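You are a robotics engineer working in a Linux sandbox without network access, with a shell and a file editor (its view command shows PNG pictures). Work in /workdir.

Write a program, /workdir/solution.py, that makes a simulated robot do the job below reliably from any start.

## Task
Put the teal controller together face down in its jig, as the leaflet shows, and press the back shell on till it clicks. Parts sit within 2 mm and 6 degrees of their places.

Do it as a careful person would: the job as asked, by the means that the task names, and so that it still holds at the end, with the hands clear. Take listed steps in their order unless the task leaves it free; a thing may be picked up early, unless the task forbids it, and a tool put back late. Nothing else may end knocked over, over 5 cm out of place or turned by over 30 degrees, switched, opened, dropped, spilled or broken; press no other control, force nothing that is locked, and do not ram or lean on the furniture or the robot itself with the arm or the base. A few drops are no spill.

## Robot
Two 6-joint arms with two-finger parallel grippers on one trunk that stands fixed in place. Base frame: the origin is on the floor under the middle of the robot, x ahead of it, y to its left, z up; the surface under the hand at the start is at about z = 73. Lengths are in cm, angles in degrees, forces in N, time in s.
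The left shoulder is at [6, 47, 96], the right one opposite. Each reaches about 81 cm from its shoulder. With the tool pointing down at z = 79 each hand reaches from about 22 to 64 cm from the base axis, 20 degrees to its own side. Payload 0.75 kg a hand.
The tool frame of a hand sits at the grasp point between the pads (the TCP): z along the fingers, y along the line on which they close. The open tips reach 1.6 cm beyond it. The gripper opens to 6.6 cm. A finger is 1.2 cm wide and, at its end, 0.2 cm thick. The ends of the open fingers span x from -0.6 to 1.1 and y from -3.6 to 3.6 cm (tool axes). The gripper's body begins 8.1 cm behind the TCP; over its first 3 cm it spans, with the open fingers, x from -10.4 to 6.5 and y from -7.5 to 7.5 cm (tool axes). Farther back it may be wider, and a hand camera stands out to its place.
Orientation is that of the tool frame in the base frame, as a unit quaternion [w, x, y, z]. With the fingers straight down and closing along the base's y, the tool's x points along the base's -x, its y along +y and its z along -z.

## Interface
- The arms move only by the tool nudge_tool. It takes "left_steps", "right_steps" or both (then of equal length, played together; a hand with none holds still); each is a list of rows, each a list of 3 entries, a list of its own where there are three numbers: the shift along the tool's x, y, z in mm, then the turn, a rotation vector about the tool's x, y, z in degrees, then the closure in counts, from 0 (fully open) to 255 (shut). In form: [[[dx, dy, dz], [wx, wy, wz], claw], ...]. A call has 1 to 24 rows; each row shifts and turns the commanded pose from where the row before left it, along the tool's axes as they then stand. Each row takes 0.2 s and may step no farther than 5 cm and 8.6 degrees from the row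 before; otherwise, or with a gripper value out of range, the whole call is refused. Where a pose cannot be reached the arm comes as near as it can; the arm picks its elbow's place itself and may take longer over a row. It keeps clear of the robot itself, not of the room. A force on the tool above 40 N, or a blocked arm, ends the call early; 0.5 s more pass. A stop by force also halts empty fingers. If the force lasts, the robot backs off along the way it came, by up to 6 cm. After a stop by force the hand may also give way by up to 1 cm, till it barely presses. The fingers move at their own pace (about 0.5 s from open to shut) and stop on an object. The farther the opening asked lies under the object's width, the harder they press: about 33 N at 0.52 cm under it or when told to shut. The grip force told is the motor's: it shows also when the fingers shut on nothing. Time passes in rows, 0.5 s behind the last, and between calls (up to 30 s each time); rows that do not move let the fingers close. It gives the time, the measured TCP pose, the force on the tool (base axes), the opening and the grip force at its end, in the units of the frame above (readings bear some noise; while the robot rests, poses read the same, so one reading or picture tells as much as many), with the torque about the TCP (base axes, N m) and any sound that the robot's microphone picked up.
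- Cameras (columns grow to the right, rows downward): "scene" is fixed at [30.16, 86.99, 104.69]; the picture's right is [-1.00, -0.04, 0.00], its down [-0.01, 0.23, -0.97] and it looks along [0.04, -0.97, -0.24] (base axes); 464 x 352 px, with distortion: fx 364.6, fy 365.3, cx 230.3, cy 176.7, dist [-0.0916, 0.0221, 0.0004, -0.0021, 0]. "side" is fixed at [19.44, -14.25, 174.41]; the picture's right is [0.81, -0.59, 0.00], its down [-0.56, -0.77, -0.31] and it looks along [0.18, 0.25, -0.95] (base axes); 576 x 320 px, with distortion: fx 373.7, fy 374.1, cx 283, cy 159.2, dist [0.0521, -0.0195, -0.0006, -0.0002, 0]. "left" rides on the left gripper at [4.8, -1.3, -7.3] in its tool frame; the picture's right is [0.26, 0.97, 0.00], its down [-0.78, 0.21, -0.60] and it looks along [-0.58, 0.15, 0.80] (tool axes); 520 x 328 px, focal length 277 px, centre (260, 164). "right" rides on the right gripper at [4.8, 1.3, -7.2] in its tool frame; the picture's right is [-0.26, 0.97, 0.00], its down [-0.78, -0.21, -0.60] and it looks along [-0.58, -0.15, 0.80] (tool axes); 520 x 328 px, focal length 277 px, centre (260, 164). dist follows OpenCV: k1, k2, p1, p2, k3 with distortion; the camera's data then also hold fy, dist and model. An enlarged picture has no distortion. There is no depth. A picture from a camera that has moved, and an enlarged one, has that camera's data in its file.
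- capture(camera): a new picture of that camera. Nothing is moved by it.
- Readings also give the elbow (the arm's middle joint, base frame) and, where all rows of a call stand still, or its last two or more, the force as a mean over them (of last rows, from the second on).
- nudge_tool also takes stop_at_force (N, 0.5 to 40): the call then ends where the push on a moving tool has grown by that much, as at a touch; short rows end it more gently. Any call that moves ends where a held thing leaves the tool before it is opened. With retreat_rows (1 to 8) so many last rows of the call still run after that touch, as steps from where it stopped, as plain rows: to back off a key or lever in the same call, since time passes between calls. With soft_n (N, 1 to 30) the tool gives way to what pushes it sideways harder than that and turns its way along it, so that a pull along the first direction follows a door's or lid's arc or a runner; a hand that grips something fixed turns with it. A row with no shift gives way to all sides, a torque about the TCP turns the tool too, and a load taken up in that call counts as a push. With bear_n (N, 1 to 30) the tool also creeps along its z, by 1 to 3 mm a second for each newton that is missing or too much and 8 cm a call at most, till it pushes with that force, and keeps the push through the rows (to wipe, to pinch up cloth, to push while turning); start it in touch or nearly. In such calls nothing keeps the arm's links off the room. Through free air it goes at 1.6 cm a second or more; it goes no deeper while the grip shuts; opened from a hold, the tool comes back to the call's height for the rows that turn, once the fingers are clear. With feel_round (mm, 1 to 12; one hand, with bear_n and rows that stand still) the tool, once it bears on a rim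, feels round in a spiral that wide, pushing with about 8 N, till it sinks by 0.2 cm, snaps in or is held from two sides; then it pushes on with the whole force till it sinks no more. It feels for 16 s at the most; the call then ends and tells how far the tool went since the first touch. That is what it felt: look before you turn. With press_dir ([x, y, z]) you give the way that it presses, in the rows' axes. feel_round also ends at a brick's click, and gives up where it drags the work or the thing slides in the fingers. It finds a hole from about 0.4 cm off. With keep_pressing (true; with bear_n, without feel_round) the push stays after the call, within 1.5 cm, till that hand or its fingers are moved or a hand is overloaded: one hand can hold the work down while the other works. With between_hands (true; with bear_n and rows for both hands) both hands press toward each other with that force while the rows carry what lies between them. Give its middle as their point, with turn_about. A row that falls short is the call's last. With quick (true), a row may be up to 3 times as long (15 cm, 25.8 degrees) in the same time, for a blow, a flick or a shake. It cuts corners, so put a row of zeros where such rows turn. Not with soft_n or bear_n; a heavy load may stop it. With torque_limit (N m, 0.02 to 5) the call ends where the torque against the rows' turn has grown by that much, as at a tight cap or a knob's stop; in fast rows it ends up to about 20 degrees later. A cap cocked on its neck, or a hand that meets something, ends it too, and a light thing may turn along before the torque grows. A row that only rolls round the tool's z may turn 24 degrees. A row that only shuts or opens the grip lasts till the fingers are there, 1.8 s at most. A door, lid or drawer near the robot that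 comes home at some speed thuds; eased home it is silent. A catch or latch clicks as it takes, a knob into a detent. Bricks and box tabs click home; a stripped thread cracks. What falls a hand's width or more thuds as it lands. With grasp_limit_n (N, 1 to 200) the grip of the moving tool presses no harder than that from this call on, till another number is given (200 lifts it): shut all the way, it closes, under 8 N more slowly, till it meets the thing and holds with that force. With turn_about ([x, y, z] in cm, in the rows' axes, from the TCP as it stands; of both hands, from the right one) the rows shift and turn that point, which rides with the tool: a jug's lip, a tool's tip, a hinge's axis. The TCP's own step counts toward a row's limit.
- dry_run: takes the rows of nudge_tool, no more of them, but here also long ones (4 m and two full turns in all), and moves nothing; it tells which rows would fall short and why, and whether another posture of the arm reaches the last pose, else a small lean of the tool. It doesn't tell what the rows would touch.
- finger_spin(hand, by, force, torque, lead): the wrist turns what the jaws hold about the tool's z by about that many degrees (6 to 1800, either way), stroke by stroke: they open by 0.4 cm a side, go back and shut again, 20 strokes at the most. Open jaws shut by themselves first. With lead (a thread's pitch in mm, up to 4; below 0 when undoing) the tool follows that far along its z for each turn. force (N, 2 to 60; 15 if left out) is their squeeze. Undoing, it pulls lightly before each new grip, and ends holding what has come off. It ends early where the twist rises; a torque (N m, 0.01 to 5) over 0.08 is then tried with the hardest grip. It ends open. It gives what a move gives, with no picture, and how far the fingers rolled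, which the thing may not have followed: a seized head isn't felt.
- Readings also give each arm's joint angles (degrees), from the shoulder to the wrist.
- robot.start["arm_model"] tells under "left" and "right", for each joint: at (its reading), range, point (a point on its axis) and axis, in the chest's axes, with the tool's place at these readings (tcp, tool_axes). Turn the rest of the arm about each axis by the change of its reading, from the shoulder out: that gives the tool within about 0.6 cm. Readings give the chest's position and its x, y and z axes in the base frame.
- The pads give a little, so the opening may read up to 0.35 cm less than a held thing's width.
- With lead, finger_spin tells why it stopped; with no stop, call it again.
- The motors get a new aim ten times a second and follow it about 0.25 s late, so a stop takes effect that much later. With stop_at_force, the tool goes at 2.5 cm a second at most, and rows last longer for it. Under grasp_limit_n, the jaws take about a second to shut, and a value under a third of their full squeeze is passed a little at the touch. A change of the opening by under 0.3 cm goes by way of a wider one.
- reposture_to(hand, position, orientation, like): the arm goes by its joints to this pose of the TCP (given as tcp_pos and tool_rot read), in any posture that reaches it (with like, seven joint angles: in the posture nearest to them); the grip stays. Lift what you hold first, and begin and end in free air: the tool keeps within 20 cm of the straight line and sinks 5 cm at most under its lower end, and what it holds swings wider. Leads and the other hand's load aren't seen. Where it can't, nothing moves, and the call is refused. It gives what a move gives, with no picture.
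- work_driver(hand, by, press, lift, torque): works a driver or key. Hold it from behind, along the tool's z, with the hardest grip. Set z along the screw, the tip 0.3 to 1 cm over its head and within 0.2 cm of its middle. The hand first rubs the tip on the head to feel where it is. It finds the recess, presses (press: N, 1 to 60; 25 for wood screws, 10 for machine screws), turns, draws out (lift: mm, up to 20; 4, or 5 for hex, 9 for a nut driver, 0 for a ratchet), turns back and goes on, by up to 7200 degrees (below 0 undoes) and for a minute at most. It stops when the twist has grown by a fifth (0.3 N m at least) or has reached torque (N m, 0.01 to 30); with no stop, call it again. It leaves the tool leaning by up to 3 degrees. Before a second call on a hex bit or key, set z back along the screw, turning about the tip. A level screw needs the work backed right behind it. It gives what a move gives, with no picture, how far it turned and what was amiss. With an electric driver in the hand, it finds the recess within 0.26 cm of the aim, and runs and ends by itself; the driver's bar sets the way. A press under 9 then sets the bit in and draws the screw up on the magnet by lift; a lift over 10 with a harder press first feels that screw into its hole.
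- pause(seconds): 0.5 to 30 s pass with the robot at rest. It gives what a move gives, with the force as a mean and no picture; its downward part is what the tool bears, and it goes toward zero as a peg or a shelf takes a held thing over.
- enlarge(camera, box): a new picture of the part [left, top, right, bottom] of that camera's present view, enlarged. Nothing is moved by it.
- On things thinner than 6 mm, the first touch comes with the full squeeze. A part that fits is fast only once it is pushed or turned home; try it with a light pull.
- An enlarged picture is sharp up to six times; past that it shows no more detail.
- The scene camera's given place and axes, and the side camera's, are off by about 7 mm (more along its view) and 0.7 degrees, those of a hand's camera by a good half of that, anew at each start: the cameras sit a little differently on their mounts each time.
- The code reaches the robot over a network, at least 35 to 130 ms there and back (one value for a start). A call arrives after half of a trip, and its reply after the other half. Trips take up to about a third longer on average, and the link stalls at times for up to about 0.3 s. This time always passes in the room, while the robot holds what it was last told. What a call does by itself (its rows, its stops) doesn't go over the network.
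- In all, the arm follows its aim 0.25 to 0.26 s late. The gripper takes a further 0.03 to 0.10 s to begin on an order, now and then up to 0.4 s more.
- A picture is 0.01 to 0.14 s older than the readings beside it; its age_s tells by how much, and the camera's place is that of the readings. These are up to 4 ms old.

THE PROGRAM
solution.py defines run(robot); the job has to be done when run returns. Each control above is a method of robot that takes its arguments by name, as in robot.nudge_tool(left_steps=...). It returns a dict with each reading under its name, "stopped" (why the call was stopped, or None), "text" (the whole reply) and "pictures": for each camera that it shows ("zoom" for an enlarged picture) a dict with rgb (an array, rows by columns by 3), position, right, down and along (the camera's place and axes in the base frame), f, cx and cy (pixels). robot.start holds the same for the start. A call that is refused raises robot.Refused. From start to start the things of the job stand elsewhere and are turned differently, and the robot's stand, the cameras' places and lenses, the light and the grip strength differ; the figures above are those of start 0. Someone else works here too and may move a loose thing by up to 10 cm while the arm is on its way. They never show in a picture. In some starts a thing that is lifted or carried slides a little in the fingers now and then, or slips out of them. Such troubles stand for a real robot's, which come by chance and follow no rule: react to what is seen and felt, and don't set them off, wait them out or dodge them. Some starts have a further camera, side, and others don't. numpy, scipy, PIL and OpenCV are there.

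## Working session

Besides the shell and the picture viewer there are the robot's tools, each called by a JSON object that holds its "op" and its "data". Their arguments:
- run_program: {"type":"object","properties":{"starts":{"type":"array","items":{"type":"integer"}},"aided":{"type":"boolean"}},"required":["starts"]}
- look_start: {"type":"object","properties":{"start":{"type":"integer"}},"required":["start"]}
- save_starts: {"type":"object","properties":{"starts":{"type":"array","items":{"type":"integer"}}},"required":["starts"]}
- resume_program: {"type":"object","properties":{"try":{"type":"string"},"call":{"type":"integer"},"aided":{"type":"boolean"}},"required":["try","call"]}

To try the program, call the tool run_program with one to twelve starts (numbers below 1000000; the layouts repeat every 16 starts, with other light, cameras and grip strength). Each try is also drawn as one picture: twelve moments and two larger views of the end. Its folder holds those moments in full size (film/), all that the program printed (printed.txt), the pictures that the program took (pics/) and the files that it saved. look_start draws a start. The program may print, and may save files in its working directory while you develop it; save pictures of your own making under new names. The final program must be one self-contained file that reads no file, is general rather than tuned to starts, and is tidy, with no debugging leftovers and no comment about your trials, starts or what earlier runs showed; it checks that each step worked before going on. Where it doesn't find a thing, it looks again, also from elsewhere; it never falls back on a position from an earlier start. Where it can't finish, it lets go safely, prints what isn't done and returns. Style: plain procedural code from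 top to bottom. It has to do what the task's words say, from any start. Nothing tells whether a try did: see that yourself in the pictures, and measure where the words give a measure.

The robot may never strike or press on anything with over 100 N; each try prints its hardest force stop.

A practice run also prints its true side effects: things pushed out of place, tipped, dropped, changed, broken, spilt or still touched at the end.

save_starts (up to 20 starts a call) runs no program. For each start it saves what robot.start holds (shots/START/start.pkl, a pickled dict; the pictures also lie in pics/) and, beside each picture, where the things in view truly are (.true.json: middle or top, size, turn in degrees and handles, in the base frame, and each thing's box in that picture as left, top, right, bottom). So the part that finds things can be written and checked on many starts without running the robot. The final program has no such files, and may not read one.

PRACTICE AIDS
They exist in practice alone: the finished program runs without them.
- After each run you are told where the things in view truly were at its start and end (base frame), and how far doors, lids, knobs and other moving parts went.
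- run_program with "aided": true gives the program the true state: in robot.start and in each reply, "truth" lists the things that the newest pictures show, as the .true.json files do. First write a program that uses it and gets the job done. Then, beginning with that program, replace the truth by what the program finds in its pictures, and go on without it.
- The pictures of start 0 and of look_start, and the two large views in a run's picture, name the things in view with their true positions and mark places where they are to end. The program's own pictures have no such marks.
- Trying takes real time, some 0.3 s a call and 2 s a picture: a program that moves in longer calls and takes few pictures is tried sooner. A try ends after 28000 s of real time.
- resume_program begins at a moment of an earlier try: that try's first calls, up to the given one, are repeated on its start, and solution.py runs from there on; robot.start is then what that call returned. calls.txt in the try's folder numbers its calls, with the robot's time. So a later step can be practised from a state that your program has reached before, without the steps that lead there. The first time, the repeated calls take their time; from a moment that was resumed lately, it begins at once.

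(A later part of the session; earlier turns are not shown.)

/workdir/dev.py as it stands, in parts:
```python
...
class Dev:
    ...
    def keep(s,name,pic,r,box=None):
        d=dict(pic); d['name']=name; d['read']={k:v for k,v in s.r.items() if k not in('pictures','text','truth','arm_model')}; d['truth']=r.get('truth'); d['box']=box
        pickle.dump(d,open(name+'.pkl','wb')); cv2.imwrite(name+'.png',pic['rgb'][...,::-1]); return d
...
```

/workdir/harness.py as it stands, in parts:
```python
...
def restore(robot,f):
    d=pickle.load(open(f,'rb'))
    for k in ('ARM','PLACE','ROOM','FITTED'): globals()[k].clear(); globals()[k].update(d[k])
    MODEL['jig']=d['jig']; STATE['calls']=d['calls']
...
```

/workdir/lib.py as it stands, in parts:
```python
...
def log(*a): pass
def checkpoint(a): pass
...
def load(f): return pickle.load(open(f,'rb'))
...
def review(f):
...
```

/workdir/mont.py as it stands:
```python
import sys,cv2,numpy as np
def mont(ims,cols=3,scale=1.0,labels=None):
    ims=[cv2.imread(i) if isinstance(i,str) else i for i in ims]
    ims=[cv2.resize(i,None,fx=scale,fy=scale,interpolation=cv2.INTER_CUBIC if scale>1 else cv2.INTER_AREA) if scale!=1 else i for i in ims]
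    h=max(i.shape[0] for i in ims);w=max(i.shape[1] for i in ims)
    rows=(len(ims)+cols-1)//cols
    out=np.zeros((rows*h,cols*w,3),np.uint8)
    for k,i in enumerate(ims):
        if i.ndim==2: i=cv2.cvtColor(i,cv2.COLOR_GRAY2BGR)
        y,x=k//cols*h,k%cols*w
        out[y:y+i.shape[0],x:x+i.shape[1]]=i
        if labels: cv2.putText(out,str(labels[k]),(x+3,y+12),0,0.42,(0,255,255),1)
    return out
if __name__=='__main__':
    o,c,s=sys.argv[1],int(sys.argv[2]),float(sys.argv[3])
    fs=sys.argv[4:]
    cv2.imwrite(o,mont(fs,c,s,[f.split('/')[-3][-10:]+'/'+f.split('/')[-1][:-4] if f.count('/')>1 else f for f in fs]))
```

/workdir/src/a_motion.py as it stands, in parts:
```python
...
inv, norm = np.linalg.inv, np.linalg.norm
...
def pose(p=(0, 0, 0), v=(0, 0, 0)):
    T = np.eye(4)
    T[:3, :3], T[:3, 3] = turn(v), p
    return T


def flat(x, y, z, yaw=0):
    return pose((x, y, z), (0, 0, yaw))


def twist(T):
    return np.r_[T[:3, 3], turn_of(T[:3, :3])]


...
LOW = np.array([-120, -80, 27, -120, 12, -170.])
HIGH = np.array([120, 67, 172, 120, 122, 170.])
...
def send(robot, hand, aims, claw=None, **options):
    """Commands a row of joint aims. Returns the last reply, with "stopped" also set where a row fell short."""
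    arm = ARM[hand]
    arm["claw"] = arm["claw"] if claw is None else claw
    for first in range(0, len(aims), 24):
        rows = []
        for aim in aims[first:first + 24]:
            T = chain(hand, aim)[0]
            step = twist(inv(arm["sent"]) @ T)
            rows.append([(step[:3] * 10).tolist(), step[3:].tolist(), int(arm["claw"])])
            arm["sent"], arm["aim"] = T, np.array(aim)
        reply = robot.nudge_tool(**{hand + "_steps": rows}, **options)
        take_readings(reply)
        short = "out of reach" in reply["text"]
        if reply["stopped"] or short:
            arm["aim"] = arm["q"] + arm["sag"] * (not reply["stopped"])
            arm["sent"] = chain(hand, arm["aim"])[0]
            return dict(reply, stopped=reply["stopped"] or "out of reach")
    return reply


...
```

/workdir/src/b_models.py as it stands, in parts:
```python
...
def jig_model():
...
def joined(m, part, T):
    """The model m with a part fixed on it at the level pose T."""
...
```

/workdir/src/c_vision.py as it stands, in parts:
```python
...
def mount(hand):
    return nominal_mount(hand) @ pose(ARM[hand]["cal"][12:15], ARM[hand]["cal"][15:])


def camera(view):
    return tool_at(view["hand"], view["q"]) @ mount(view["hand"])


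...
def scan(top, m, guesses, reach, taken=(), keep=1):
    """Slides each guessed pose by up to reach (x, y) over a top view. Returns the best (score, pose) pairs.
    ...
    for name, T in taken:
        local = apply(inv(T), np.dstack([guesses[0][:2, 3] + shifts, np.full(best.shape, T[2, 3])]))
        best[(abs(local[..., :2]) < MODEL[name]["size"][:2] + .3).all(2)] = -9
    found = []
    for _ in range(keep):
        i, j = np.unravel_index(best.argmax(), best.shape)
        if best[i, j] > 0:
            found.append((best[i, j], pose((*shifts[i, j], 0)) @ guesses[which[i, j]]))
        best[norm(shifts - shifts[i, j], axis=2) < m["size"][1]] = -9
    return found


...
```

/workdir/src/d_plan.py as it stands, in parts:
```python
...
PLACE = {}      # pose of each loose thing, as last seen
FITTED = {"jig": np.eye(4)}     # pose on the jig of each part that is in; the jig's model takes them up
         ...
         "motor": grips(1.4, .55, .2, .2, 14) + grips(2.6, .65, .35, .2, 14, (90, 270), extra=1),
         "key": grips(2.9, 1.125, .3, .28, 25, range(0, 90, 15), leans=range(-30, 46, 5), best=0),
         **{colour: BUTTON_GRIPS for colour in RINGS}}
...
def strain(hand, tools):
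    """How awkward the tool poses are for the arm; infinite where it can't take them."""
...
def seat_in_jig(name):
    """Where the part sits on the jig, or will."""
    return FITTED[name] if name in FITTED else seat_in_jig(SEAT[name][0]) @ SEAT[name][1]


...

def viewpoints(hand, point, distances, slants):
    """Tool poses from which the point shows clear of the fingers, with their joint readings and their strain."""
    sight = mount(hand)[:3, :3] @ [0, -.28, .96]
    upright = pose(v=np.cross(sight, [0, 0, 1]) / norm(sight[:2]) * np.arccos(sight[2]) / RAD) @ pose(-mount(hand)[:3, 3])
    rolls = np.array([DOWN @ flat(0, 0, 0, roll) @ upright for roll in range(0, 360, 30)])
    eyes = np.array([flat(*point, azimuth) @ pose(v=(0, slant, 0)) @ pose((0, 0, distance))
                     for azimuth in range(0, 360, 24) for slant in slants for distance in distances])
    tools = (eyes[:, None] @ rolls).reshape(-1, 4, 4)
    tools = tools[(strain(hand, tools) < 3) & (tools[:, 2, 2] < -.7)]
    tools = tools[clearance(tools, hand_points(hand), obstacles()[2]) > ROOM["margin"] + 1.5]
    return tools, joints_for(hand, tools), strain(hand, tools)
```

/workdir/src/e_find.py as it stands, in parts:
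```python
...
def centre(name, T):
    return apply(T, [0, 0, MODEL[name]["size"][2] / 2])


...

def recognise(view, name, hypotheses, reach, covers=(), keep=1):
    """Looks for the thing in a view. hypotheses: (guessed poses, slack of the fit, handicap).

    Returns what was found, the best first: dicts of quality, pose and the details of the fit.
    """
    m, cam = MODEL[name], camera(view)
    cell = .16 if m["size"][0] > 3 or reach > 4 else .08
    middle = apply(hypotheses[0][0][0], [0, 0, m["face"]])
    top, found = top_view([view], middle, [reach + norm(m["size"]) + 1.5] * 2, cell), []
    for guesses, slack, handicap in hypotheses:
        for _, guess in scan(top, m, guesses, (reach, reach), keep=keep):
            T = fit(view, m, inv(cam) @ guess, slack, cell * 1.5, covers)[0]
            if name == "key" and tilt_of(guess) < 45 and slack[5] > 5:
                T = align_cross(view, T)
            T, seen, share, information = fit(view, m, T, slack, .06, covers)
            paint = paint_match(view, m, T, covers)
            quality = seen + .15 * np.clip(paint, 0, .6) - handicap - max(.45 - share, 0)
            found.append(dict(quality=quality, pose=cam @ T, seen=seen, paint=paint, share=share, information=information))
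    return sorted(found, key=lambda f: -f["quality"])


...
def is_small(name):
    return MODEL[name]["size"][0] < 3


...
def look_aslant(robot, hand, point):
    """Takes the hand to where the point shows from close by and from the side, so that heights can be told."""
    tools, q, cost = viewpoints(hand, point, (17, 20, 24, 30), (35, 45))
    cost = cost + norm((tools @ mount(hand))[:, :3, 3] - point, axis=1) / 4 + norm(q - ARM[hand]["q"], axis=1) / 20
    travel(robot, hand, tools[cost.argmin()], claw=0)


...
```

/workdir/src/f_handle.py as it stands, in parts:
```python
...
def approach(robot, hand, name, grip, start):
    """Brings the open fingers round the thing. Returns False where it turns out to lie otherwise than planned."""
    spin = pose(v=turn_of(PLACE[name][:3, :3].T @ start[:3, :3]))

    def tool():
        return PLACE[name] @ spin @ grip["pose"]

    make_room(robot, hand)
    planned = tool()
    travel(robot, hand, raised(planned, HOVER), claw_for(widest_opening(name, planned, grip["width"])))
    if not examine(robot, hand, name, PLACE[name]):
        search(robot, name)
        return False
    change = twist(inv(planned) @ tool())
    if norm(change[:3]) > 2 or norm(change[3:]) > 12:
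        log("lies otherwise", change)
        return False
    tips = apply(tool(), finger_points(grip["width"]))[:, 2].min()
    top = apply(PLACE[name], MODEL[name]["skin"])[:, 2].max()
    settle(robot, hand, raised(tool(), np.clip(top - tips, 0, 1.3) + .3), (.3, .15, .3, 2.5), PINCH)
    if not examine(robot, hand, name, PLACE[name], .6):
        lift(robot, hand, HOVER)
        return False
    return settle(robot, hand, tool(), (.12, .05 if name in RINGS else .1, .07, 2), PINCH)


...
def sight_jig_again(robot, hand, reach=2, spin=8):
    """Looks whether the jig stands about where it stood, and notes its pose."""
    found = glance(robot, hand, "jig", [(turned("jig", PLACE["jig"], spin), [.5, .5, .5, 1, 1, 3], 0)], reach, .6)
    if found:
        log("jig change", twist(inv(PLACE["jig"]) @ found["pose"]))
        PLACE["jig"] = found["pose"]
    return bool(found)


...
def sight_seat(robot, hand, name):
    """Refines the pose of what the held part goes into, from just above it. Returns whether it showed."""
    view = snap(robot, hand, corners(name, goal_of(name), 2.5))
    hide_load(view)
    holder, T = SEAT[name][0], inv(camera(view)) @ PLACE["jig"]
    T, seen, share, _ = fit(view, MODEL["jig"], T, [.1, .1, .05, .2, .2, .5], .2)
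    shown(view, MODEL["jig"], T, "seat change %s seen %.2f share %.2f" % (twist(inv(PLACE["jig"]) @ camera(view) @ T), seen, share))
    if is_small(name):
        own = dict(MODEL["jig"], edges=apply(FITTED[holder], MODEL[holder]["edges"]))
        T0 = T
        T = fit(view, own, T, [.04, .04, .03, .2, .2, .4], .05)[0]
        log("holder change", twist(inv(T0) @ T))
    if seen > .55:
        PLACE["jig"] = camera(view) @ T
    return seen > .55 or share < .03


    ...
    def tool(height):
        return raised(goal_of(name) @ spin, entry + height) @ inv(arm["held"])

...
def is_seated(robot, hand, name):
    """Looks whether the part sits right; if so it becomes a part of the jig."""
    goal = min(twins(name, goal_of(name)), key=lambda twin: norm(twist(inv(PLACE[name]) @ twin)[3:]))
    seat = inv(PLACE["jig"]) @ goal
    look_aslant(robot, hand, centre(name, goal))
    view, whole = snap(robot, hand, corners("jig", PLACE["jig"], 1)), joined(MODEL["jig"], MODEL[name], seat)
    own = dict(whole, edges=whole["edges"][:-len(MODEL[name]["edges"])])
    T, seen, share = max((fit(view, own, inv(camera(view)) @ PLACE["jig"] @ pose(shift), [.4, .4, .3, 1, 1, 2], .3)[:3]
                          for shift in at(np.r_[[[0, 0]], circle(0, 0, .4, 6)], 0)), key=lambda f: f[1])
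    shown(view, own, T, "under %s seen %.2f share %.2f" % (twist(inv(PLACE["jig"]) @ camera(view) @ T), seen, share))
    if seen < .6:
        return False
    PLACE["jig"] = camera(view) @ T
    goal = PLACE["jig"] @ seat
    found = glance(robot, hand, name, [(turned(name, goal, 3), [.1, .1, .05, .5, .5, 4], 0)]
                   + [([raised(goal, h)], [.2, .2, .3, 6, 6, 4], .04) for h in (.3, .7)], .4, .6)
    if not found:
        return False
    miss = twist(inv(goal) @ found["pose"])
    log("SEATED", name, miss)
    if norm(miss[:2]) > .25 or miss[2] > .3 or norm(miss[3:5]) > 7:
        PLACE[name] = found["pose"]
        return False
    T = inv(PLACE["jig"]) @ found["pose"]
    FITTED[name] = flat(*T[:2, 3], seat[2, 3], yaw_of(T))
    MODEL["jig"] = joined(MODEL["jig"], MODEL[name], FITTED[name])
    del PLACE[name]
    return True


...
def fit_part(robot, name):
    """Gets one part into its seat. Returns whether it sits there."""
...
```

{"op": "run_program", "data": {"starts": [0,7,9], "aided": true}}

```text
start 0: the program ran to its end; ended at 309 s after 138 calls; force stops 0; side effects: none; picture: runs/025_start0/film.png
truly, at the start (base frame, cm): controller jig middle [47.0, 4.0, 74.5], turned -90.0 degrees; front shell middle [44.4, 31.7, 74.5], turned 12.0 degrees; orange pad button middle [35.9, -4.3, 74.2], turned -67.0 degrees; white pad button middle [31.4, 29.3, 74.2], turned 97.0 degrees; purple pad button middle [28.7, -2.8, 74.2], turned 150.0 degrees; yellow pad button middle [34.7, 34.8, 74.2], turned -3.0 degrees; direction key middle [29.8, 6.6, 74.2], turned 160.0 degrees; rubber key sheet middle [35.5, 6.0, 74.7], turned -94.0 degrees; main board middle [52.5, -15.5, 74.8], turned -97.0 degrees; pouch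 battery middle [47.5, -29.1, 74.0], turned 110.0 degrees; vibration motor middle [42.6, -21.5, 74.1], turned 112.0 degrees; back shell middle [31.0, -19.7, 74.5], turned -66.0 degrees; project mat middle [43.0, 4.0, 73.7], turned -90.0 degrees; controller leaflet middle [71.7, 10.6, 86.3], turned -93.0 degrees
truly, at the end (base frame, cm): controller jig middle [47.0, 4.0, 74.5], turned -90.0 degrees; front shell middle [47.0, 4.0, 75.6], turned -90.0 degrees; orange pad button middle [35.9, -4.3, 74.2], turned -67.0 degrees; white pad button middle [31.4, 29.3, 74.2], turned 97.0 degrees; purple pad button middle [28.7, -2.8, 74.2], turned 150.0 degrees; yellow pad button middle [34.7, 34.8, 74.2], turned -3.0 degrees; direction key middle [29.8, 6.6, 74.2], turned 160.0 degrees; rubber key sheet middle [35.5, 6.0, 74.7], turned -94.0 degrees; main board middle [52.5, -15.5, 74.8], turned -97.0 degrees; pouch battery middle [47.5, -29.1, 74.0], turned 110.0 degrees; vibration motor middle [42.6, -21.5, 74.1], turned 112.0 degrees; back shell middle [31.0, -19.7, 74.5], turned -66.0 degrees; project mat middle [43.0, 4.0, 73.7], turned -90.0 degrees; controller leaflet middle [71.7, 10.6, 86.3], turned -93.0 degrees

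start 7: the program ran to its end; ended at 452 s after 280 calls; force stops 0; side effects: pad cross key is still touched; picture: runs/025_start7/film.png
truly, at the start (base frame, cm): controller jig middle [47.0, -11.0, 74.5], turned -90.0 degrees; front shell middle [34.2, 23.2, 74.5], turned -49.0 degrees; orange pad button middle [44.0, 12.5, 74.2], turned 53.0 degrees; white pad button middle [29.5, -12.8, 74.2], turned -178.0 degrees; purple pad button middle [39.2, -17.5, 74.2], turned 168.0 degrees; yellow pad button middle [40.6, 1.4, 74.2], turned 24.0 degrees; direction key middle [32.4, 8.9, 74.2], turned 47.0 degrees; rubber key sheet middle [35.5, -9.0, 74.7], turned -94.0 degrees; main board middle [52.5, -30.5, 74.8], turned -97.0 degrees; pouch battery middle [42.9, -40.6, 74.0], turned -34.0 degrees; vibration motor middle [28.6, -31.6, 74.1], turned -152.0 degrees; back shell middle [41.3, -29.1, 74.5], turned -95.0 degrees; project mat middle [43.0, -11.0, 73.7], turned -90.0 degrees
truly, at the end (base frame, cm): controller jig middle [49.4, -8.9, 74.5], turned -83.0 degrees; front shell middle [49.4, -8.8, 75.6], turned -83.0 degrees; orange pad button middle [44.0, 12.5, 74.2], turned 53.0 degrees; white pad button middle [29.5, -12.8, 74.2], turned -178.0 degrees; purple pad button middle [39.2, -17.5, 74.2], turned 168.0 degrees; yellow pad button middle [40.6, 1.4, 74.2], turned 24.0 degrees; direction key middle [48.1, -12.7, 79.8], turned 148.0 degrees; rubber key sheet middle [35.5, -9.0, 74.7], turned -94.0 degrees; main board middle [52.5, -30.5, 74.8], turned -97.0 degrees; pouch battery middle [42.9, -40.6, 74.0], turned -34.0 degrees; vibration motor middle [28.6, -31.6, 74.1], turned -151.0 degrees; back shell middle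 [41.2, -29.4, 74.5], turned -94.0 degrees; project mat middle [43.0, -11.0, 73.7], turned -90.0 degrees; controller leaflet middle [72.6, -12.1, 86.3], turned -94.0 degrees; orange t-shirt middle [73.6, -46.7, 76.2], its own corners (two of the hem, then the upper outer ends) [[74.0, -54.6, 73.1], [73.2, -47.4, 73.1], [83.4, -41.8, 73.1], [65.9, -52.2, 73.1]], the middle of its top edge [75.8, -38.3, 73.5], 20% lying open

start 9: the program ran to its end; ended at 490 s after 297 calls; force stops 0; side effects: none; picture: runs/025_start9/film.png
truly, at the start (base frame, cm): controller jig middle [47.0, -6.0, 74.5], turned -90.0 degrees; front shell middle [53.1, 17.1, 74.5], turned -77.0 degrees; orange pad button middle [31.1, 4.8, 74.2], turned 148.0 degrees; white pad button middle [27.4, -7.7, 74.2], turned -57.0 degrees; purple pad button middle [39.9, 15.6, 74.2], turned -122.0 degrees; yellow pad button middle [45.8, 7.7, 74.2], turned 35.0 degrees; direction key middle [28.9, 21.0, 74.2], turned -177.0 degrees; rubber key sheet middle [35.5, -4.0, 74.7], turned -94.0 degrees; main board middle [52.5, -25.5, 74.8], turned -97.0 degrees; pouch battery middle [44.4, -26.6, 74.0], turned -20.0 degrees; vibration motor middle [34.0, -14.7, 74.1], turned -150.0 degrees; back shell middle [33.3, -33.7, 74.5], turned 35.0 degrees; project mat middle [43.0, -6.0, 73.7], turned -90.0 degrees
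truly, at the end (base frame, cm): controller jig middle [47.0, -6.0, 74.5], turned -90.0 degrees; front shell middle [46.9, -6.0, 75.6], turned -90.0 degrees; orange pad button middle [47.0, -0.7, 74.9], turned 142.0 degrees; white pad button middle [48.2, -2.0, 74.9], turned -132.0 degrees; purple pad button middle [47.0, -3.2, 74.9], turned 110.0 degrees; yellow pad button middle [45.7, -2.0, 74.9], turned 131.0 degrees; direction key middle [47.0, -10.0, 74.9], turned 0.0 degrees; rubber key sheet middle [35.5, -4.0, 74.7], turned -94.0 degrees; main board middle [52.5, -25.5, 74.8], turned -97.0 degrees; pouch battery middle [44.4, -26.6, 74.0], turned -20.0 degrees; vibration motor middle [34.0, -14.7, 74.1], turned -150.0 degrees; back shell middle [33.3, -33.7, 74.5], turned 35.0 degrees; project mat middle [43.0, -6.0, 73.7], turned -90.0 degrees; controller leaflet middle [73.0, -3.9, 86.3], turned -85.0 degrees
```

```bash
cd /workdir; cat > brief.sh <<'E'
#!/bin/bash
# brief.sh rundir from-pattern : very compact log
sed -n "/${2:-surveyed}/,\$p" $1/log.txt | grep -v '^   #\|holder change\|CHECKPOINT over\|settled [0-9] ' | sed 's/^ *[0-9.]* c/c/; s/ next.*\] yaw/ yaw/; s/ [0-9]\.[0-9]s$//; s/ tilt(true) 0//; s/0\././g; s/\[ */[/g; s/ *\]/]/g; s/see#/#/; s/ share / sh /; s/ paint / p /; s/ seen / s /; s/ None//; s/ opening / o /' | tr -s ' ' | cut -c1-${3:-120}
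E
chmod +x brief.sh; ./brief.sh runs/025_start0 'done front' | head -14; echo == 7;  ./brief.sh runs/025_start7 'done front' | head -50; echo == 9; ./brief.sh runs/025_start9 | tail -6
```

```text
c101 CHECKPOINT done front
c101 PLAN key 1.3 left lean -15 2.9
c104 #22 key l r1.5 q .84 s .75 p 1.00 sh 1.00 yaw -17.5 z .08
c105 #23 key l r1.5 q .81 s .72 p 1.00 sh 1.00 yaw -23.0 z .05
c105 lies otherwise [-.08 -.03 -.03 -8.29 . -3.92]
c105 PLAN key 1.3 left lean -15 2.9
c107 #24 key l r1.5 q .76 s .67 p 1.00 sh 1.00 yaw -7.5 z .11
c108 #25 key l r1.5 q .77 s .68 p 1.00 sh 1.00 yaw -4.8 z .12
c108 lies otherwise [.05 -.03 -.08 -4.71 -. -17.58]
c108 PLAN key 1.1 right lean 20 2.9
c112 #26 key r r1.5 q .87 s .83 p .26 sh 1.00 yaw 41.3 z .09
c112 lies otherwise [.03 -.5 .05 -15.02 . 41.26]
c112 PLAN key 1.3 left lean -15 2.9
c116 #27 key l r1.5 q .89 s .80 p 1.00 sh 1.00 yaw -.0 z .08
== 7
c122 CHECKPOINT done front
c122 PLAN key 1.1 right lean 15 2.9
c124 #26 key r r1.5 q .92 s .83 p .82 sh 1.00 yaw 1.8 z .18
c127 #27 key r r.6 q .92 s .83 p 1.00 sh 1.00 yaw -11.3 z .15
c129 DEVIATE right aim [65.01 56.05 57.31 1.42 48.99 18.97] q [63.9 56.71 57.1 3.49 49.81 174.89] []
c130 DEVIATE right aim [65.27 56.01 57.56 1.16 48.69 181.2] q [64.06 56.73 57.94 3.26 48.83 174.88] []
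c131 DEVIATE right aim [65.48 56.03 56.96 .85 49.05 181.53] q [64.11 56.72 57.92 3.1 49.2 175.] []
c132 DEVIATE right aim [65.68 56.02 56.88 .55 48.82 181.83] q [64.28 56.72 57.9 3.2 49.1 175.13] []
c133 DEVIATE right aim [65.82 56.02 56.77 .26 49.06 182.13] q [64.46 56.67 57.88 2.77 49. 175.22] []
c134 DEVIATE right aim [65.91 55.97 56.79 -.1 49. 182.48] q [64.59 56.68 57.79 2.71 49.11 175.13] []
c135 DEVIATE right aim [65.95 55.98 56.75 -.39 48.8 182.76] q [64.66 56.64 57.82 2.49 48.91 175.3] []
c136 DEVIATE right aim [65.96 55.93 57.04 -.67 48.93 183.05] q [64.71 56.63 57.81 2.23 48.9 175.52] []
c137 DEVIATE right aim [66. 55.93 57.03 -1.09 48.98 183.47] q [64.83 56.59 57.96 1.51 48.86 175.5] []
c138 DEVIATE right aim [65.78 55.89 57.05 -1.21 48.59 183.73] q [64.44 56.58 57.99 2. 48.5 175.1] []
c139 DEVIATE right aim [66.01 55.88 57.08 -1.33 48.83 183.84] q [64.48 56.59 57.94 1.93 48.52 175.35] []
c140 DEVIATE right aim [66.12 55.88 57.03 -1.69 48.99 184.25] q [64.51 56.56 57.93 1.71 48.72 174.9] []
c141 DEVIATE right aim [66.22 55.86 57.03 -2.02 49.1 184.61] q [64.56 56.53 57.95 1.29 48.74 175.48] []
c142 DEVIATE right aim [66.29 55.83 57.35 -2.13 48.79 184.95] q [64.63 56.52 57.93 1.3 48.79 175.31] []
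c143 DEVIATE right aim [66.33 55.82 57.42 -2.22 48.73 185.2] q [64.63 56.52 57.94 1.49 48.64 175.] []
c144 DEVIATE right aim [66.36 55.81 57.48 -2.41 48.93 185.42] q [64.76 56.5 58.34 1.3 48.44 175.51] []
c144 settled 17 [-.6 1.18 1.58 -.13 .49 -2.77]
c145 DEVIATE right aim [66.36 55.81 57.48 -2.41 48.93 185.42] q [64.58 56.49 58.4 1.63 48.4 175.13] []
c145 shut 2.77 22.6 grip error [-.06 -.04 .12 -.18 -.85 -5.59]
c146 DEVIATE right aim [66.12 53.4 57.59 -1.89 5.35 18.12] q [64.71 54.66 58.48 1.2 49.7 172.03] []
c147 #28 key r r.3 q .93 s .84 p 1.00 sh .71 yaw -141.3 tilt 1.3 
c147 held change [.04 . -. .08 -.28 -.26] o 2.77
c148 DEVIATE right aim [37.7 41.7 71.28 14.47 64.36 91.41] q [36.76 49.68 59.21 14.27 71.3 86.81] []
c149 #29 key r r.3 q .89 s .84 p .28 sh .72 yaw -83.9 tilt 3.5 
c149 held change [. -. .02 -.3 -.52 3.74] o 2.77
c150 #30 jig r r2.0 q .94 s .85 p 1.00 sh .58 yaw -9.5 tilt 1.1 
c150 jig change [-. .05 .02 .74 .16 .1]
c151 DEVIATE right aim [32.5 42.71 77.44 16.21 57.49 87.17] q [31.87 49.09 64.29 15.77 65.6 83.41] []
c152 DEVIATE right aim [32.19 43.12 75.6 15.93 59.1 87.32] q [32.03 51.61 61.92 15.49 67.29 83.61] []
c153 DEVIATE right aim [31.92 43.28 75.17 16.05 59.66 87.25] q [31.55 52.04 61.27 15.4 67.95 83.59] []
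c154 DEVIATE right aim [31.84 43.1 75.27 16.31 59.64 87.12] q [31.52 51.86 61.19 15.71 68.2 83.33] []
c155 DEVIATE right aim [31.78 42.81 75.55 16.63 59.41 86.99] q [31.3 51.28 62.11 16.17 67.53 83.19] []
c156 DEVIATE right aim [31.96 42.41 76.06 17.03 58.82 86.8] q [31.49 51.11 62.28 16.37 67.07 83.21] []
c157 DEVIATE right aim [31.74 42.07 76.44 17.34 58.43 86.68] q [31.14 5.75 62.69 16.91 66.8 82.72] []
c158 DEVIATE right aim [31.95 41.72 76.86 17.75 58.01 86.54] q [31.23 5.38 63.01 17.3 66.4 82.83] []
c159 DEVIATE right aim [31.99 41.36 77.28 18.08 57.59 86.39] q [31.24 49.58 64.6 17.7 65.33 82.18] []
c160 DEVIATE right aim [32. 4.93 77.89 18.42 56.8 86.47] q [31.29 49.39 64.79 18.21 64.82 82.43] []
c161 DEVIATE right aim [32.01 4.57 78.29 18.53 56.41 86.28] q [31.3 48.99 64.91 18.1 64.71 82.51] []
c162 DEVIATE right aim [32.02 4.23 78.65 18.68 56.07 86.26] q [31.33 48.21 66.22 18.42 63.62 82.1] []
c163 DEVIATE right aim [31.83 39.79 79.25 18.81 55.35 86.33] q [31.09 47.94 66.68 18.81 63.27 82.23] []
c164 DEVIATE right aim [32.06 39.45 79.64 18.58 54.93 86.13] q [31.13 47.71 66.9 18.43 62.88 81.82] []
c165 DEVIATE right aim [32.13 39.11 8.02 18.82 54.53 86.39] q [31.18 47.07 67.81 18.74 62.32 82.09] []
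c166 DEVIATE right aim [32.17 38.73 8.5 18.63 53.98 86.37] q [31.32 46.65 68.43 18.7 61.5 82.03] []
c167 DEVIATE right aim [32. 38.34 8.98 18.65 53.46 86.39] q [31.18 46.18 69.28 18.87 6.82 81.7] []
c168 DEVIATE right aim [32.21 37.96 81.46 18.6 52.9 86.47] q [31.2 45.83 69.56 18.8 6.48 81.83] []
c169 DEVIATE right aim [32.25 37.61 81.85 18.58 52.51 86.55] q [31.24 45.71 69.52 18.9 6.12 82.03] []
== 9
c292 down [.03 .09 -.33] [-.8 .9 2.9]
c296 #74 under [-.18 .22 -.2 .35 .38 -.07] s .71 sh .54
c297 #75 yellow l r.4 q .86 s .77 p 1.00 sh .72 yaw .0 z .06
c297 SEATED yellow [.19 .21 .24 -.32 -.31 1.24]
c297 FAILED yellow
c297 END
```

```bash
cd /workdir; sed -i 's#s/0\\././g;#s/\\([^0-9]\\)0\\./\\1./g;#' brief.sh; python3 - <<'E'
from lib import *
d=load('shots/0/start.pkl'); print([j['range'] for j in d['arm_model']['left']['joints']] if 'joints' in d['arm_model']['left'] else d['arm_model']['left'].keys())
p='src/a_motion.py'; s=open(p).read()
s=s.replace('''        for aim in aims[first:first + 24]:
''','''        for aim in np.clip(aims[first:first + 24], LOW - 4, HIGH + 4):
''')
s=s.replace('''        short = "out of reach" in reply["text"]
''','''        short = "out of reach" in reply["text"] or abs(arm["aim"] - arm["q"] - arm["sag"]).max() > 4
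''')
open(p,'w').write(s)

p='src/d_plan.py'; s=open(p).read()
s=s.replace('leans=range(-30, 46, 5), best=0)','leans=range(-30, 6, 5), best=-3)')
open(p,'w').write(s)

p='src/f_handle.py'; s=open(p).read()
s=s.replace('''    def tool():
        return PLACE[name] @ spin @ grip["pose"]
''','''    def tool():
        T = PLACE[name] @ spin
        is_round = name in RINGS or name == "key"
        return T @ flat(0, 0, 0, twist(inv(T) @ start)[5] * is_round) @ grip["pose"]
''')
s=s.replace('''    if norm(change[:3]) > 2 or norm(change[3:]) > 12:''','''    if norm(change[:3]) > 2 or norm(change[3:]) > 12 or np.isinf(strain(hand, tool())):''')
a=s.index('''    miss = twist(inv(goal) @ found["pose"])
    log("SEATED"'''); b=s.index('''    MODEL["jig"] = joined(MODEL["jig"], MODEL[name], FITTED[name])''')
s=s[:a]+'''    # Distance is the least sure part of a sighting, so the part is slid along the line of sight to its seat's height.
    ray = centre(name, found["pose"]) - camera(found["view"])[:3, 3]
    high = (inv(goal) @ found["pose"])[2, 3]
    miss = twist(inv(goal) @ pose(-ray * high / ray[2]) @ found["pose"])
    log("SEATED", name, miss, "%.2f" % high)
    if norm(miss[:2]) > (.22 if is_small(name) else .35) or high > (.5 if is_small(name) else .3) or norm(miss[3:5]) > 7:
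        PLACE[name] = found["pose"]
        return False
    FITTED[name] = seat @ flat(*miss[:2], 0, miss[5]) if name in ("sheet", "board") else seat
'''+s[b:]
open(p,'w').write(s)
E
cat > exp.py <<'E'
def experiment(robot):
    restore(robot,'/workdir/runs/023_start9/cp332.pkl')
    names=list(FITTED)[1:]; MODEL['jig']=jig_model()
    for n in names: del FITTED[n]
    for n in names: FITTED[n]=seat_in_jig(n); MODEL['jig']=joined(MODEL['jig'],MODEL[n],FITTED[n])
    for name in ('board','battery','motor','back'):
        if not fit_part(robot, name):
            log("FAILED", name)
            return
        checkpoint("done " + name)
E
python3 -c "
import pickle;d=pickle.load(open('/workdir/shots/0/start.pkl','rb'));m=d['arm_model']['left'];print({k:(v if k!='joints' else [j['range'] for j in v]) for k,v in m.items() if k=='joints'} or str(m)[:600])"
```

```text
dict_keys(['at', 'range', 'point', 'axis', 'slides', 'tcp', 'tool_axes'])
{'at': [42.85, 16.05, 0.01, 80.01, 0.01, 84.85, 42.64], 'range': [[-175.0, 175.0], [-104.0, 70.0], [0.0, 0.0], [2.0, 178.0], [-175.0, 175.0], [-105.0, 126.0], [-175.0, 175.0]], 'point': [[6.0, 47.0, -4.8], [6.0, 47.0, 0.0], [6.0, 47.0, 0.0], [16.28, 37.47, 27.18], [30.86, 23.94, 25.07], [38.15, 17.18, 24.02], [38.03, 17.29, 13.54]], 'axis': [[0.0, 0.0, -1.0], [0.6801, 0.7332, 0.0], [0.0, 0.0, 0.0], [0.6801, 0.7332, 0.0], [-0.7291, 0.6763, 0.1056], [0.6801, 0.7332, -0.0001], [0.0117, -0.0107, 0.9999]], 'slides': [False, False, False, False, False, False, False], 'tcp': [37.92, 17.39, 4.04], 'to
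```

{"op": "resume_program", "data": {"try": "023_start9", "call": 332, "aided": true}}

```text
start 9: the program ran to its end; ended at 680 s after 114 calls; force stops 0; side effects: none; picture: runs/026_start9/film.png
truly, at the start (base frame, cm): controller jig middle [47.0, -6.0, 74.5], turned -90.0 degrees; front shell middle [53.1, 17.1, 74.5], turned -77.0 degrees; orange pad button middle [31.1, 4.8, 74.2], turned 148.0 degrees; white pad button middle [27.4, -7.7, 74.2], turned -57.0 degrees; purple pad button middle [39.9, 15.6, 74.2], turned -122.0 degrees; yellow pad button middle [45.8, 7.7, 74.2], turned 35.0 degrees; direction key middle [28.9, 21.0, 74.2], turned -177.0 degrees; rubber key sheet middle [35.5, -4.0, 74.7], turned -94.0 degrees; main board middle [52.5, -25.5, 74.8], turned -97.0 degrees; pouch battery middle [44.4, -26.6, 74.0], turned -20.0 degrees; vibration motor middle [34.0, -14.7, 74.1], turned -150.0 degrees; back shell middle [33.3, -33.7, 74.5], turned 35.0 degrees; project mat middle [43.0, -6.0, 73.7], turned -90.0 degrees
truly, at the end (base frame, cm): controller jig middle [47.2, -5.9, 74.5], turned -89.0 degrees; front shell middle [47.2, -5.9, 75.6], turned -89.0 degrees; orange pad button middle [47.2, -0.7, 74.9], turned 139.0 degrees; white pad button middle [48.4, -1.9, 74.9], turned -149.0 degrees; purple pad button middle [47.2, -3.2, 74.9], turned 49.0 degrees; yellow pad button middle [46.0, -1.9, 74.9], turned 120.0 degrees; direction key middle [47.3, -9.9, 74.9], turned -180.0 degrees; rubber key sheet middle [47.3, -5.9, 75.8], turned -89.0 degrees; main board middle [47.3, -5.9, 76.3], turned -89.0 degrees; pouch battery middle [47.3, -2.0, 76.6], turned -89.0 degrees; vibration motor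 middle [47.3, -10.8, 76.9], turned -89.0 degrees; back shell middle [33.3, -33.7, 74.5], turned 35.0 degrees; project mat middle [43.0, -6.0, 73.7], turned -90.0 degrees; controller leaflet middle [73.0, -3.9, 86.3], turned -85.0 degrees; orange t-shirt middle [73.6, -41.7, 76.2], its own corners (two of the hem, then the upper outer ends) [[74.0, -49.6, 73.1], [73.2, -42.4, 73.1], [83.4, -36.8, 73.1], [65.9, -47.2, 73.1]], the middle of its top edge [75.8, -33.3, 73.5], 20% lying open
```

```bash
cd /workdir; ./brief.sh runs/026_start9 'PLAN board' | grep -v "held change" | tail -62; ls runs/026_start9/o | tail -2
```

```text
c344 #3 board r r.3 q .91 s .84 p .42 sh .75 yaw -96.2 tilt 2.0 
c346 #4 board r r.3 q .93 s .85 p .49 sh .75 yaw -89.5 tilt .5 
c347 #5 jig r r2.0 q .72 s .83 p .28 sh .29 yaw -89.3 tilt .3 
c347 jig change [.11 .13 -.07 -.34 .31 -.11]
c351 #6 seat change [-. -.08 .06 .03 -.17 .11] s .77 sh .13
c356 before [.14 .05 .36]
c357 after [.05 -.04 -.27] [-2.4 -2.5 1.6]
c358 #7 seat change [-.01 .03 -.02 -.13 -.16 .] s .80 sh .23
c358 s at [.04 -.06 -.25]
c358 down [.04 -.06 -.25] [-2.4 -2.5 1.6]
c362 #8 under [-.03 .19 .06 .73 .02 .1] s .78 sh .62
c363 #9 board r r.4 q .93 s .84 p 1.00 sh .88 yaw .5 tilt(true) 1 z .10
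c363 SEATED board [.11 -.12 . -.48 -.67 .6] .08
c363 CHECKPOINT done board
c363 PLAN battery .2 right lean 20 2.6
c366 #10 battery r r1.5 q .95 s .86 p 1.00 sh 1.00 yaw 1.3 z .22
c369 #11 battery r r.6 q .94 s .85 p 1.00 sh 1.00 yaw 1.2 z .15
c372 shut 2.55 11.0 grip error [-.01 . .01 .27 -.03 .43]
c374 #12 battery r r.3 q .95 s .86 p 1.00 sh .64 yaw -19.3 tilt 1.6 
c377 #13 battery r r.3 q .95 s .86 p .83 sh .64 yaw -88.6 tilt .7 
c378 #14 jig r r2.0 q .88 s .83 p .37 sh .50 yaw -88.9 tilt .3 
c378 jig change [. -.01 -.04 -.32 -.01 .24]
c382 #15 seat change [.04 -.04 -.02 .12 -.18 .04] s .79 sh .34
c385 before [.06 .03 .24]
c386 after [-.01 -.02 -.1] [.5 .7 2.2]
c387 rubbed [-.05 -.03 -.35] [.3 -1.1 3.7]
c388 #16 seat change [.01 .04 -.03 .08 -.14 .59] s .79 sh .35
c388 s at [-.05 -.06 -.36]
c388 down [-.05 -.06 -.36] [.3 -1.1 3.7]
c392 #17 under [-.01 -.07 -.07 -.66 -.14 .62] s .80 sh .86
c393 #18 battery r r.4 q .94 s .85 p 1.00 sh .87 yaw .8 z .18
c393 SEATED battery [-.07 .07 . 1.47 -.03 -.41] .17
c393 CHECKPOINT done battery
c393 PLAN motor .2 right lean 10 1.4
c397 #19 motor r r1.5 q .91 s .83 p .55 sh 1.00 yaw .8 z .01
c400 #20 motor r r.6 q .92 s .83 p .59 sh 1.00 yaw .7 z -.01
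c403 shut 1.31 13.2 grip error [.11 . . .44 -.18 .02]
c405 #21 motor r r.3 q .90 s .83 p .52 sh .51 yaw -148.5 tilt 1.2 
c410 #22 motor r r.3 q .89 s .80 p 1.00 sh .50 yaw -87.6 tilt 1.5 
c411 #23 jig r r2.0 q .64 s .61 p .93 sh .39 yaw -88.2 tilt .3 
c411 jig change [1.19 .06 -.12 .17 .62 .26]
c415 #24 seat change [-.09 .02 .06 -.21 .07 -.3] s .56 sh .29
c419 before [.14 .08 .32]
c420 after [.09 .01 .02] [-4.1 -3.1 6.4]
c421 rubbed [.1 .05 .01] [-5.2 -3.5 8.6]
c423 #25 seat change [. -.07 -.06 -.04 -.13 -.34] s .57 sh .29
c428 before [.09 -.01 .28]
c429 after [.03 -.03 .03] [.2 -.9 4.5]
c430 rubbed [.02 -.06 -.08] [-2.9 -2. 5.1]
c432 #26 seat change [-.04 -.08 -.01 .03 -.1 .17] s .56 sh .29
c434 before [.19 .09 .41]
c435 after [.05 -.01 -.1] [-6.4 -5.1 5.]
c436 rubbed [.09 .05 -.11] [-4.6 -3.5 6.1]
c438 #27 seat change [-.13 -. .01 .22 -.01 .36] s .58 sh .29
c440 before [.09 .08 .42]
c441 after [-.05 -.1 -.25] [-7.2 -5. 7.5]
c442 #28 seat change [-.02 -.12 -.12 .11 .12 -.73] s .53 sh .29
c442 s at [-.03 -.09 -.25]
c442 down [-.03 -.09 -.25] [-7.2 -5. 7.5]
c446 #29 under [-.46 -.26 -.18 -1.5 -1.68 -.25] s .56 sh .43
c446 FAILED motor
c446 END
029.jpg
029.pkl
```

```bash
cd /workdir; python3 mont.py v/a.png 3 1 runs/026_start9/o/0{17,18,23,24,28,29}.jpg
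```

```text
(no output)
```

View /workdir/v/a.png

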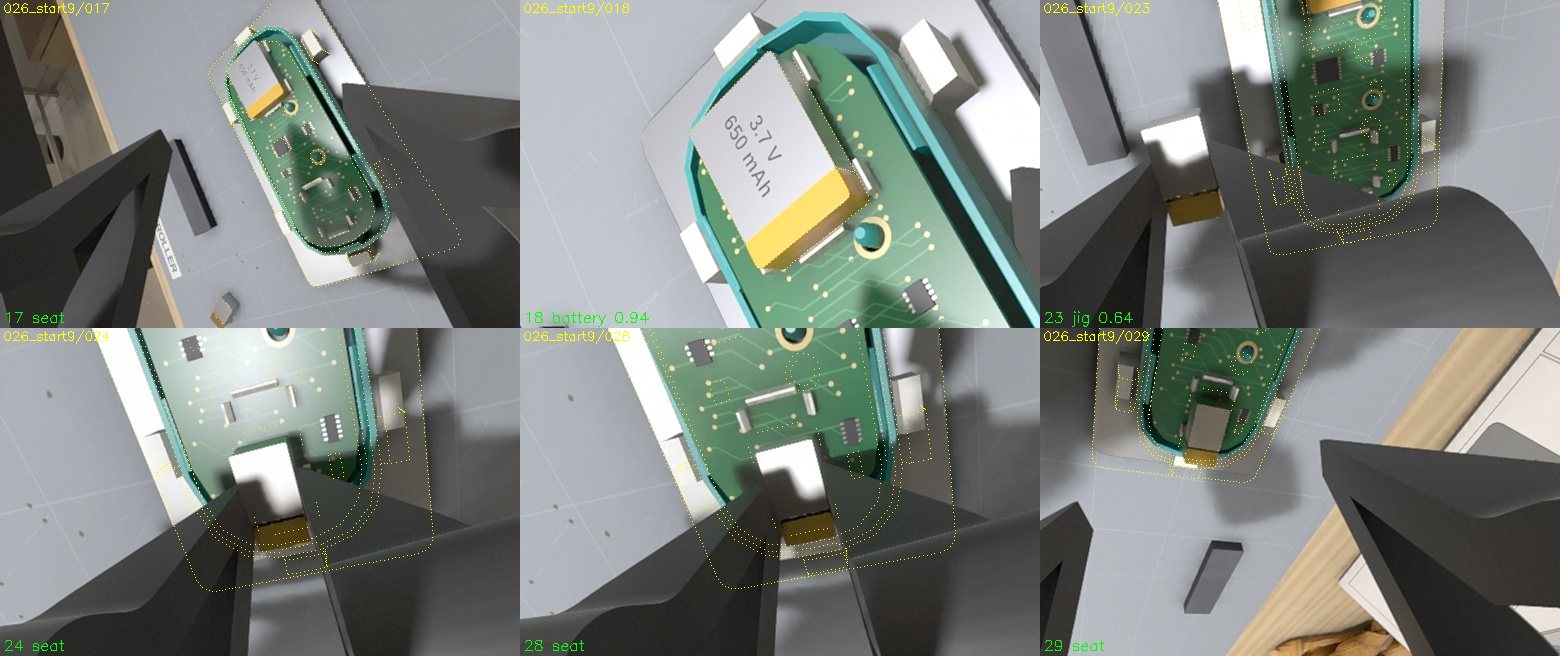

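```bash
cd /workdir; head -2 runs/026_start9/calls.txt; tail -1 runs/026_start9/calls.txt; python3 - <<'E'
p='src/c_vision.py'; s=open(p).read()
s=s.replace('''        best[norm(shifts - shifts[i, j], axis=2) < m["size"][1]] = -9''','''        best[norm(shifts - shifts[i, j], axis=2) < min(m["size"][1], max(reach) / 4 + .2)] = -9''')
open(p,'w').write(s)
p='src/e_find.py'; s=open(p).read()
s=s.replace('def recognise(view, name, hypotheses, reach, covers=(), keep=1):','def recognise(view, name, hypotheses, reach, covers=()):')
s=s.replace('''        for _, guess in scan(top, m, guesses, (reach, reach), keep=keep):
''','''        starts = [T for _, T in scan(top, m, guesses, (reach, reach), keep=1 if handicap else 3)]
        for guess in starts + [guesses[len(guesses) // 2]] * (not handicap):
''')
s=s.replace('''    tools, q, cost = viewpoints(hand, point, (17, 20, 24, 30), (35, 45))''','''    tools, q, cost = viewpoints(hand, point, (20, 24, 30), (35, 45), .15)''')
open(p,'w').write(s)
p='src/d_plan.py'; s=open(p).read()
s=s.replace('def viewpoints(hand, point, distances, slants):','def viewpoints(hand, point, distances, slants, high=.28):')
s=s.replace('''with their joint readings and their strain."""
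    sight = mount(hand)[:3, :3] @ [0, -.28, .96]''','''with their joint readings and their strain.

    high: how far above the picture's middle it shows.
    """
    sight = mount(hand)[:3, :3] @ [0, -high, np.sqrt(1 - high ** 2)]''')
open(p,'w').write(s)
p='src/f_handle.py'; s=open(p).read()
s=s.replace('''    look_aslant(robot, hand, centre(name, goal))''','''    look_aslant(robot, hand, (centre(name, goal) + centre("jig", PLACE["jig"])) / 2)''')
s=s.replace('''reach, .6)
    if found:
        log("jig change", twist(inv(PLACE["jig"]) @ found["pose"]))
        PLACE["jig"] = found["pose"]
    return bool(found)''','''reach, .55)
    if not found or found["seen"] < .67:
        return False
    log("jig change", twist(inv(PLACE["jig"]) @ found["pose"]))
    PLACE["jig"] = found["pose"]
    return True''')
s=s.replace('''    if seen > .55:
        PLACE["jig"] = camera(view) @ T
    return seen > .55 or share < .03''','''    if seen > .62:
        PLACE["jig"] = camera(view) @ T
    return seen > .62 or share < .03''')
open(p,'w').write(s)
E
cat > t23.py <<'E'
from lib import *
for f in sys.argv[1:]:
    d,v=review(f); t=time.time()
    r=recognise(v,d['name'],d['hyp'],d['reach'],d['covers'])
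    print(f,[('%.2f %.2f'%(x['quality'],x['seen']),x['pose'][:3,3]) for x in r[:4]],'%.1f'%(time.time()-t))
E
python3 t23.py runs/026_start9/o/023.pkl
cat > exp.py <<'E'
def experiment(robot):
    restore(robot,'/workdir/runs/026_start9/cp393.pkl')
    for name in ('motor','back'):
        if not fit_part(robot, name):
            log("FAILED", name)
            return
        checkpoint("done " + name)
E
```

```text
1 3.3 s nudge_tool
2 4.8 s nudge_tool
446 679.9 s enlarge
runs/026_start9/o/023.pkl [('0.74 0.74', array([46.94, -5.54, 73.62])), ('0.74 0.74', array([46.94, -5.54, 73.62])), ('0.65 0.62', array([47.  , -7.42, 73.61])), ('0.64 0.61', array([46.99, -6.69, 73.59]))] 0.3
```

{"op": "resume_program", "data": {"try": "026_start9", "call": 393, "aided": true}}

```text
start 9: the program ran to its end; ended at 695 s after 62 calls; force stops 0; side effects: none; picture: runs/027_start9/film.png
truly, at the start (base frame, cm): controller jig middle [47.0, -6.0, 74.5], turned -90.0 degrees; front shell middle [53.1, 17.1, 74.5], turned -77.0 degrees; orange pad button middle [31.1, 4.8, 74.2], turned 148.0 degrees; white pad button middle [27.4, -7.7, 74.2], turned -57.0 degrees; purple pad button middle [39.9, 15.6, 74.2], turned -122.0 degrees; yellow pad button middle [45.8, 7.7, 74.2], turned 35.0 degrees; direction key middle [28.9, 21.0, 74.2], turned -177.0 degrees; rubber key sheet middle [35.5, -4.0, 74.7], turned -94.0 degrees; main board middle [52.5, -25.5, 74.8], turned -97.0 degrees; pouch battery middle [44.4, -26.6, 74.0], turned -20.0 degrees; vibration motor middle [34.0, -14.7, 74.1], turned -150.0 degrees; back shell middle [33.3, -33.7, 74.5], turned 35.0 degrees; project mat middle [43.0, -6.0, 73.7], turned -90.0 degrees
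truly, at the end (base frame, cm): controller jig middle [47.0, -5.9, 74.5], turned -90.0 degrees; front shell middle [47.0, -5.9, 75.6], turned -90.0 degrees; rubber key sheet middle [47.0, -5.9, 75.8], turned -91.0 degrees; main board middle [47.0, -5.9, 76.3], turned -91.0 degrees; pouch battery middle [47.1, -1.8, 76.6], turned -91.0 degrees; vibration motor middle [46.9, -10.0, 76.7], turned -91.0 degrees; back shell middle [53.3, -6.7, 75.4], turned -94.0 degrees; project mat middle [43.0, -6.0, 73.7], turned -90.0 degrees; controller leaflet middle [73.0, -3.9, 86.3], turned -85.0 degrees
```

```bash
cd /workdir; ./brief.sh runs/027_start9 'PLAN motor' | tail -44; python3 mont.py v/a.png 3 1 $(ls runs/027_start9/o/*.jpg | tail -9)
```

```text
c393 PLAN motor .2 right lean 10 1.4
c397 #1 motor r r1.5 q .91 s .83 p .59 sh 1.00 yaw 1.0 z .01
c400 #2 motor r r.6 q .92 s .83 p .60 sh 1.00 yaw .7 z -.00
c404 shut 1.31 13.4 grip error [-.03 . .06 .14 -.32 .07]
c406 #3 motor r r.3 q .89 s .81 p .55 sh .51 yaw -148.8 tilt 1.1 
c406 held change [-.01 -.01 .1 -.35 .66 .2] o 1.31
c411 #4 motor r r.3 q .90 s .81 p 1.00 sh .51 yaw -87.7 tilt 2.2 
c411 held change [-.04 . -.25 .6 -1.31 -.03] o 1.31
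c412 #5 jig r r2.0 q .79 s .79 p .84 sh .36 yaw -89.5 tilt 2.0 
c412 jig change [.02 -.22 -.15 1.24 -1.43 -1.04]
c416 #6 seat change [-.03 -. .08 .07 .11 .72] s .77 sh .30
c420 before [.05 .11 .29]
c421 after [-.05 -.08 -.23] [-3.7 -3.7 2.4]
c422 #7 seat change [.01 -.01 -.05 .27 .16 .33] s .76 sh .29
c422 s at [-.05 -.09 -.22]
c422 down [-.05 -.09 -.22] [-3.7 -3.7 2.4]
c426 #8 under [-.04 .03 .1 .06 .33 1.09] s .77 sh .94
c427 #9 motor r r.4 q .92 s .83 p 1.00 sh .92 yaw .4 tilt(true) 1 z .23
c427 SEATED motor [-.01 -.08 -. .17 .31 -1.55] -.01
c427 CHECKPOINT done motor
c427 PLAN back .0 right lean 15 5.8
c430 #10 back r r1.5 q .94 s .85 p 1.00 sh .72 yaw 1.4 z .02
c433 #11 back r r.6 q .94 s .85 p 1.00 sh .73 yaw 1.3 z .07
c436 shut 5.72 21.6 grip error [-.09 . .01 .1 .55 -.13]
c438 #12 back r r.3 q .94 s .85 p 1.00 sh .60 yaw 36.5 tilt .9 
c438 held change [.06 -.02 -.61 -.01 -.25 -.] o 5.74
c441 #13 back r r.3 q .93 s .84 p 1.00 sh .62 yaw -88.8 tilt 2.3 
c441 held change [.28 -.05 .11 -1.51 3.78 .21] o 5.72
c442 #14 jig r r2.0 q .72 s .78 p .86 sh .31 yaw -88.3 tilt 3.0 
c442 jig change [.08 .09 -.03 .32 -1.56 .45]
c443 STOPPED stopped in row 9 (right hand): the held thing left the tool; the commanded pose is now the measured one
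c443 DEVIATE right aim [43.58 51.96 56.32 3.39 66.09 130.5] q [41.18 52.17 50.9 4.81 70.83 128.55] []
c446 #15 seat change [. -.02 -. -. -.01 .29] s .21 sh .02
c448 before [.09 .05 .33]
c449 after [-.02 -.14 -.35] [-4.8 -4.5 1.]
c450 #16 seat change [-. -.11 .02 -.02 .02 .24] s .54 sh .05
c450 s at [-.03 -.14 -.35]
c450 down [-.03 -.14 -.35] [-4.8 -4.5 1.]
c454 #17 under [.14 .01 -.59 -2.59 .58 -.86] s .75 sh .80
c455 #18 back r r.4 q .64 s .64 p -.15 sh 1.00 yaw 5.3 tilt(true) 20 z 1.56
c455 FAILED back
c455 END
```

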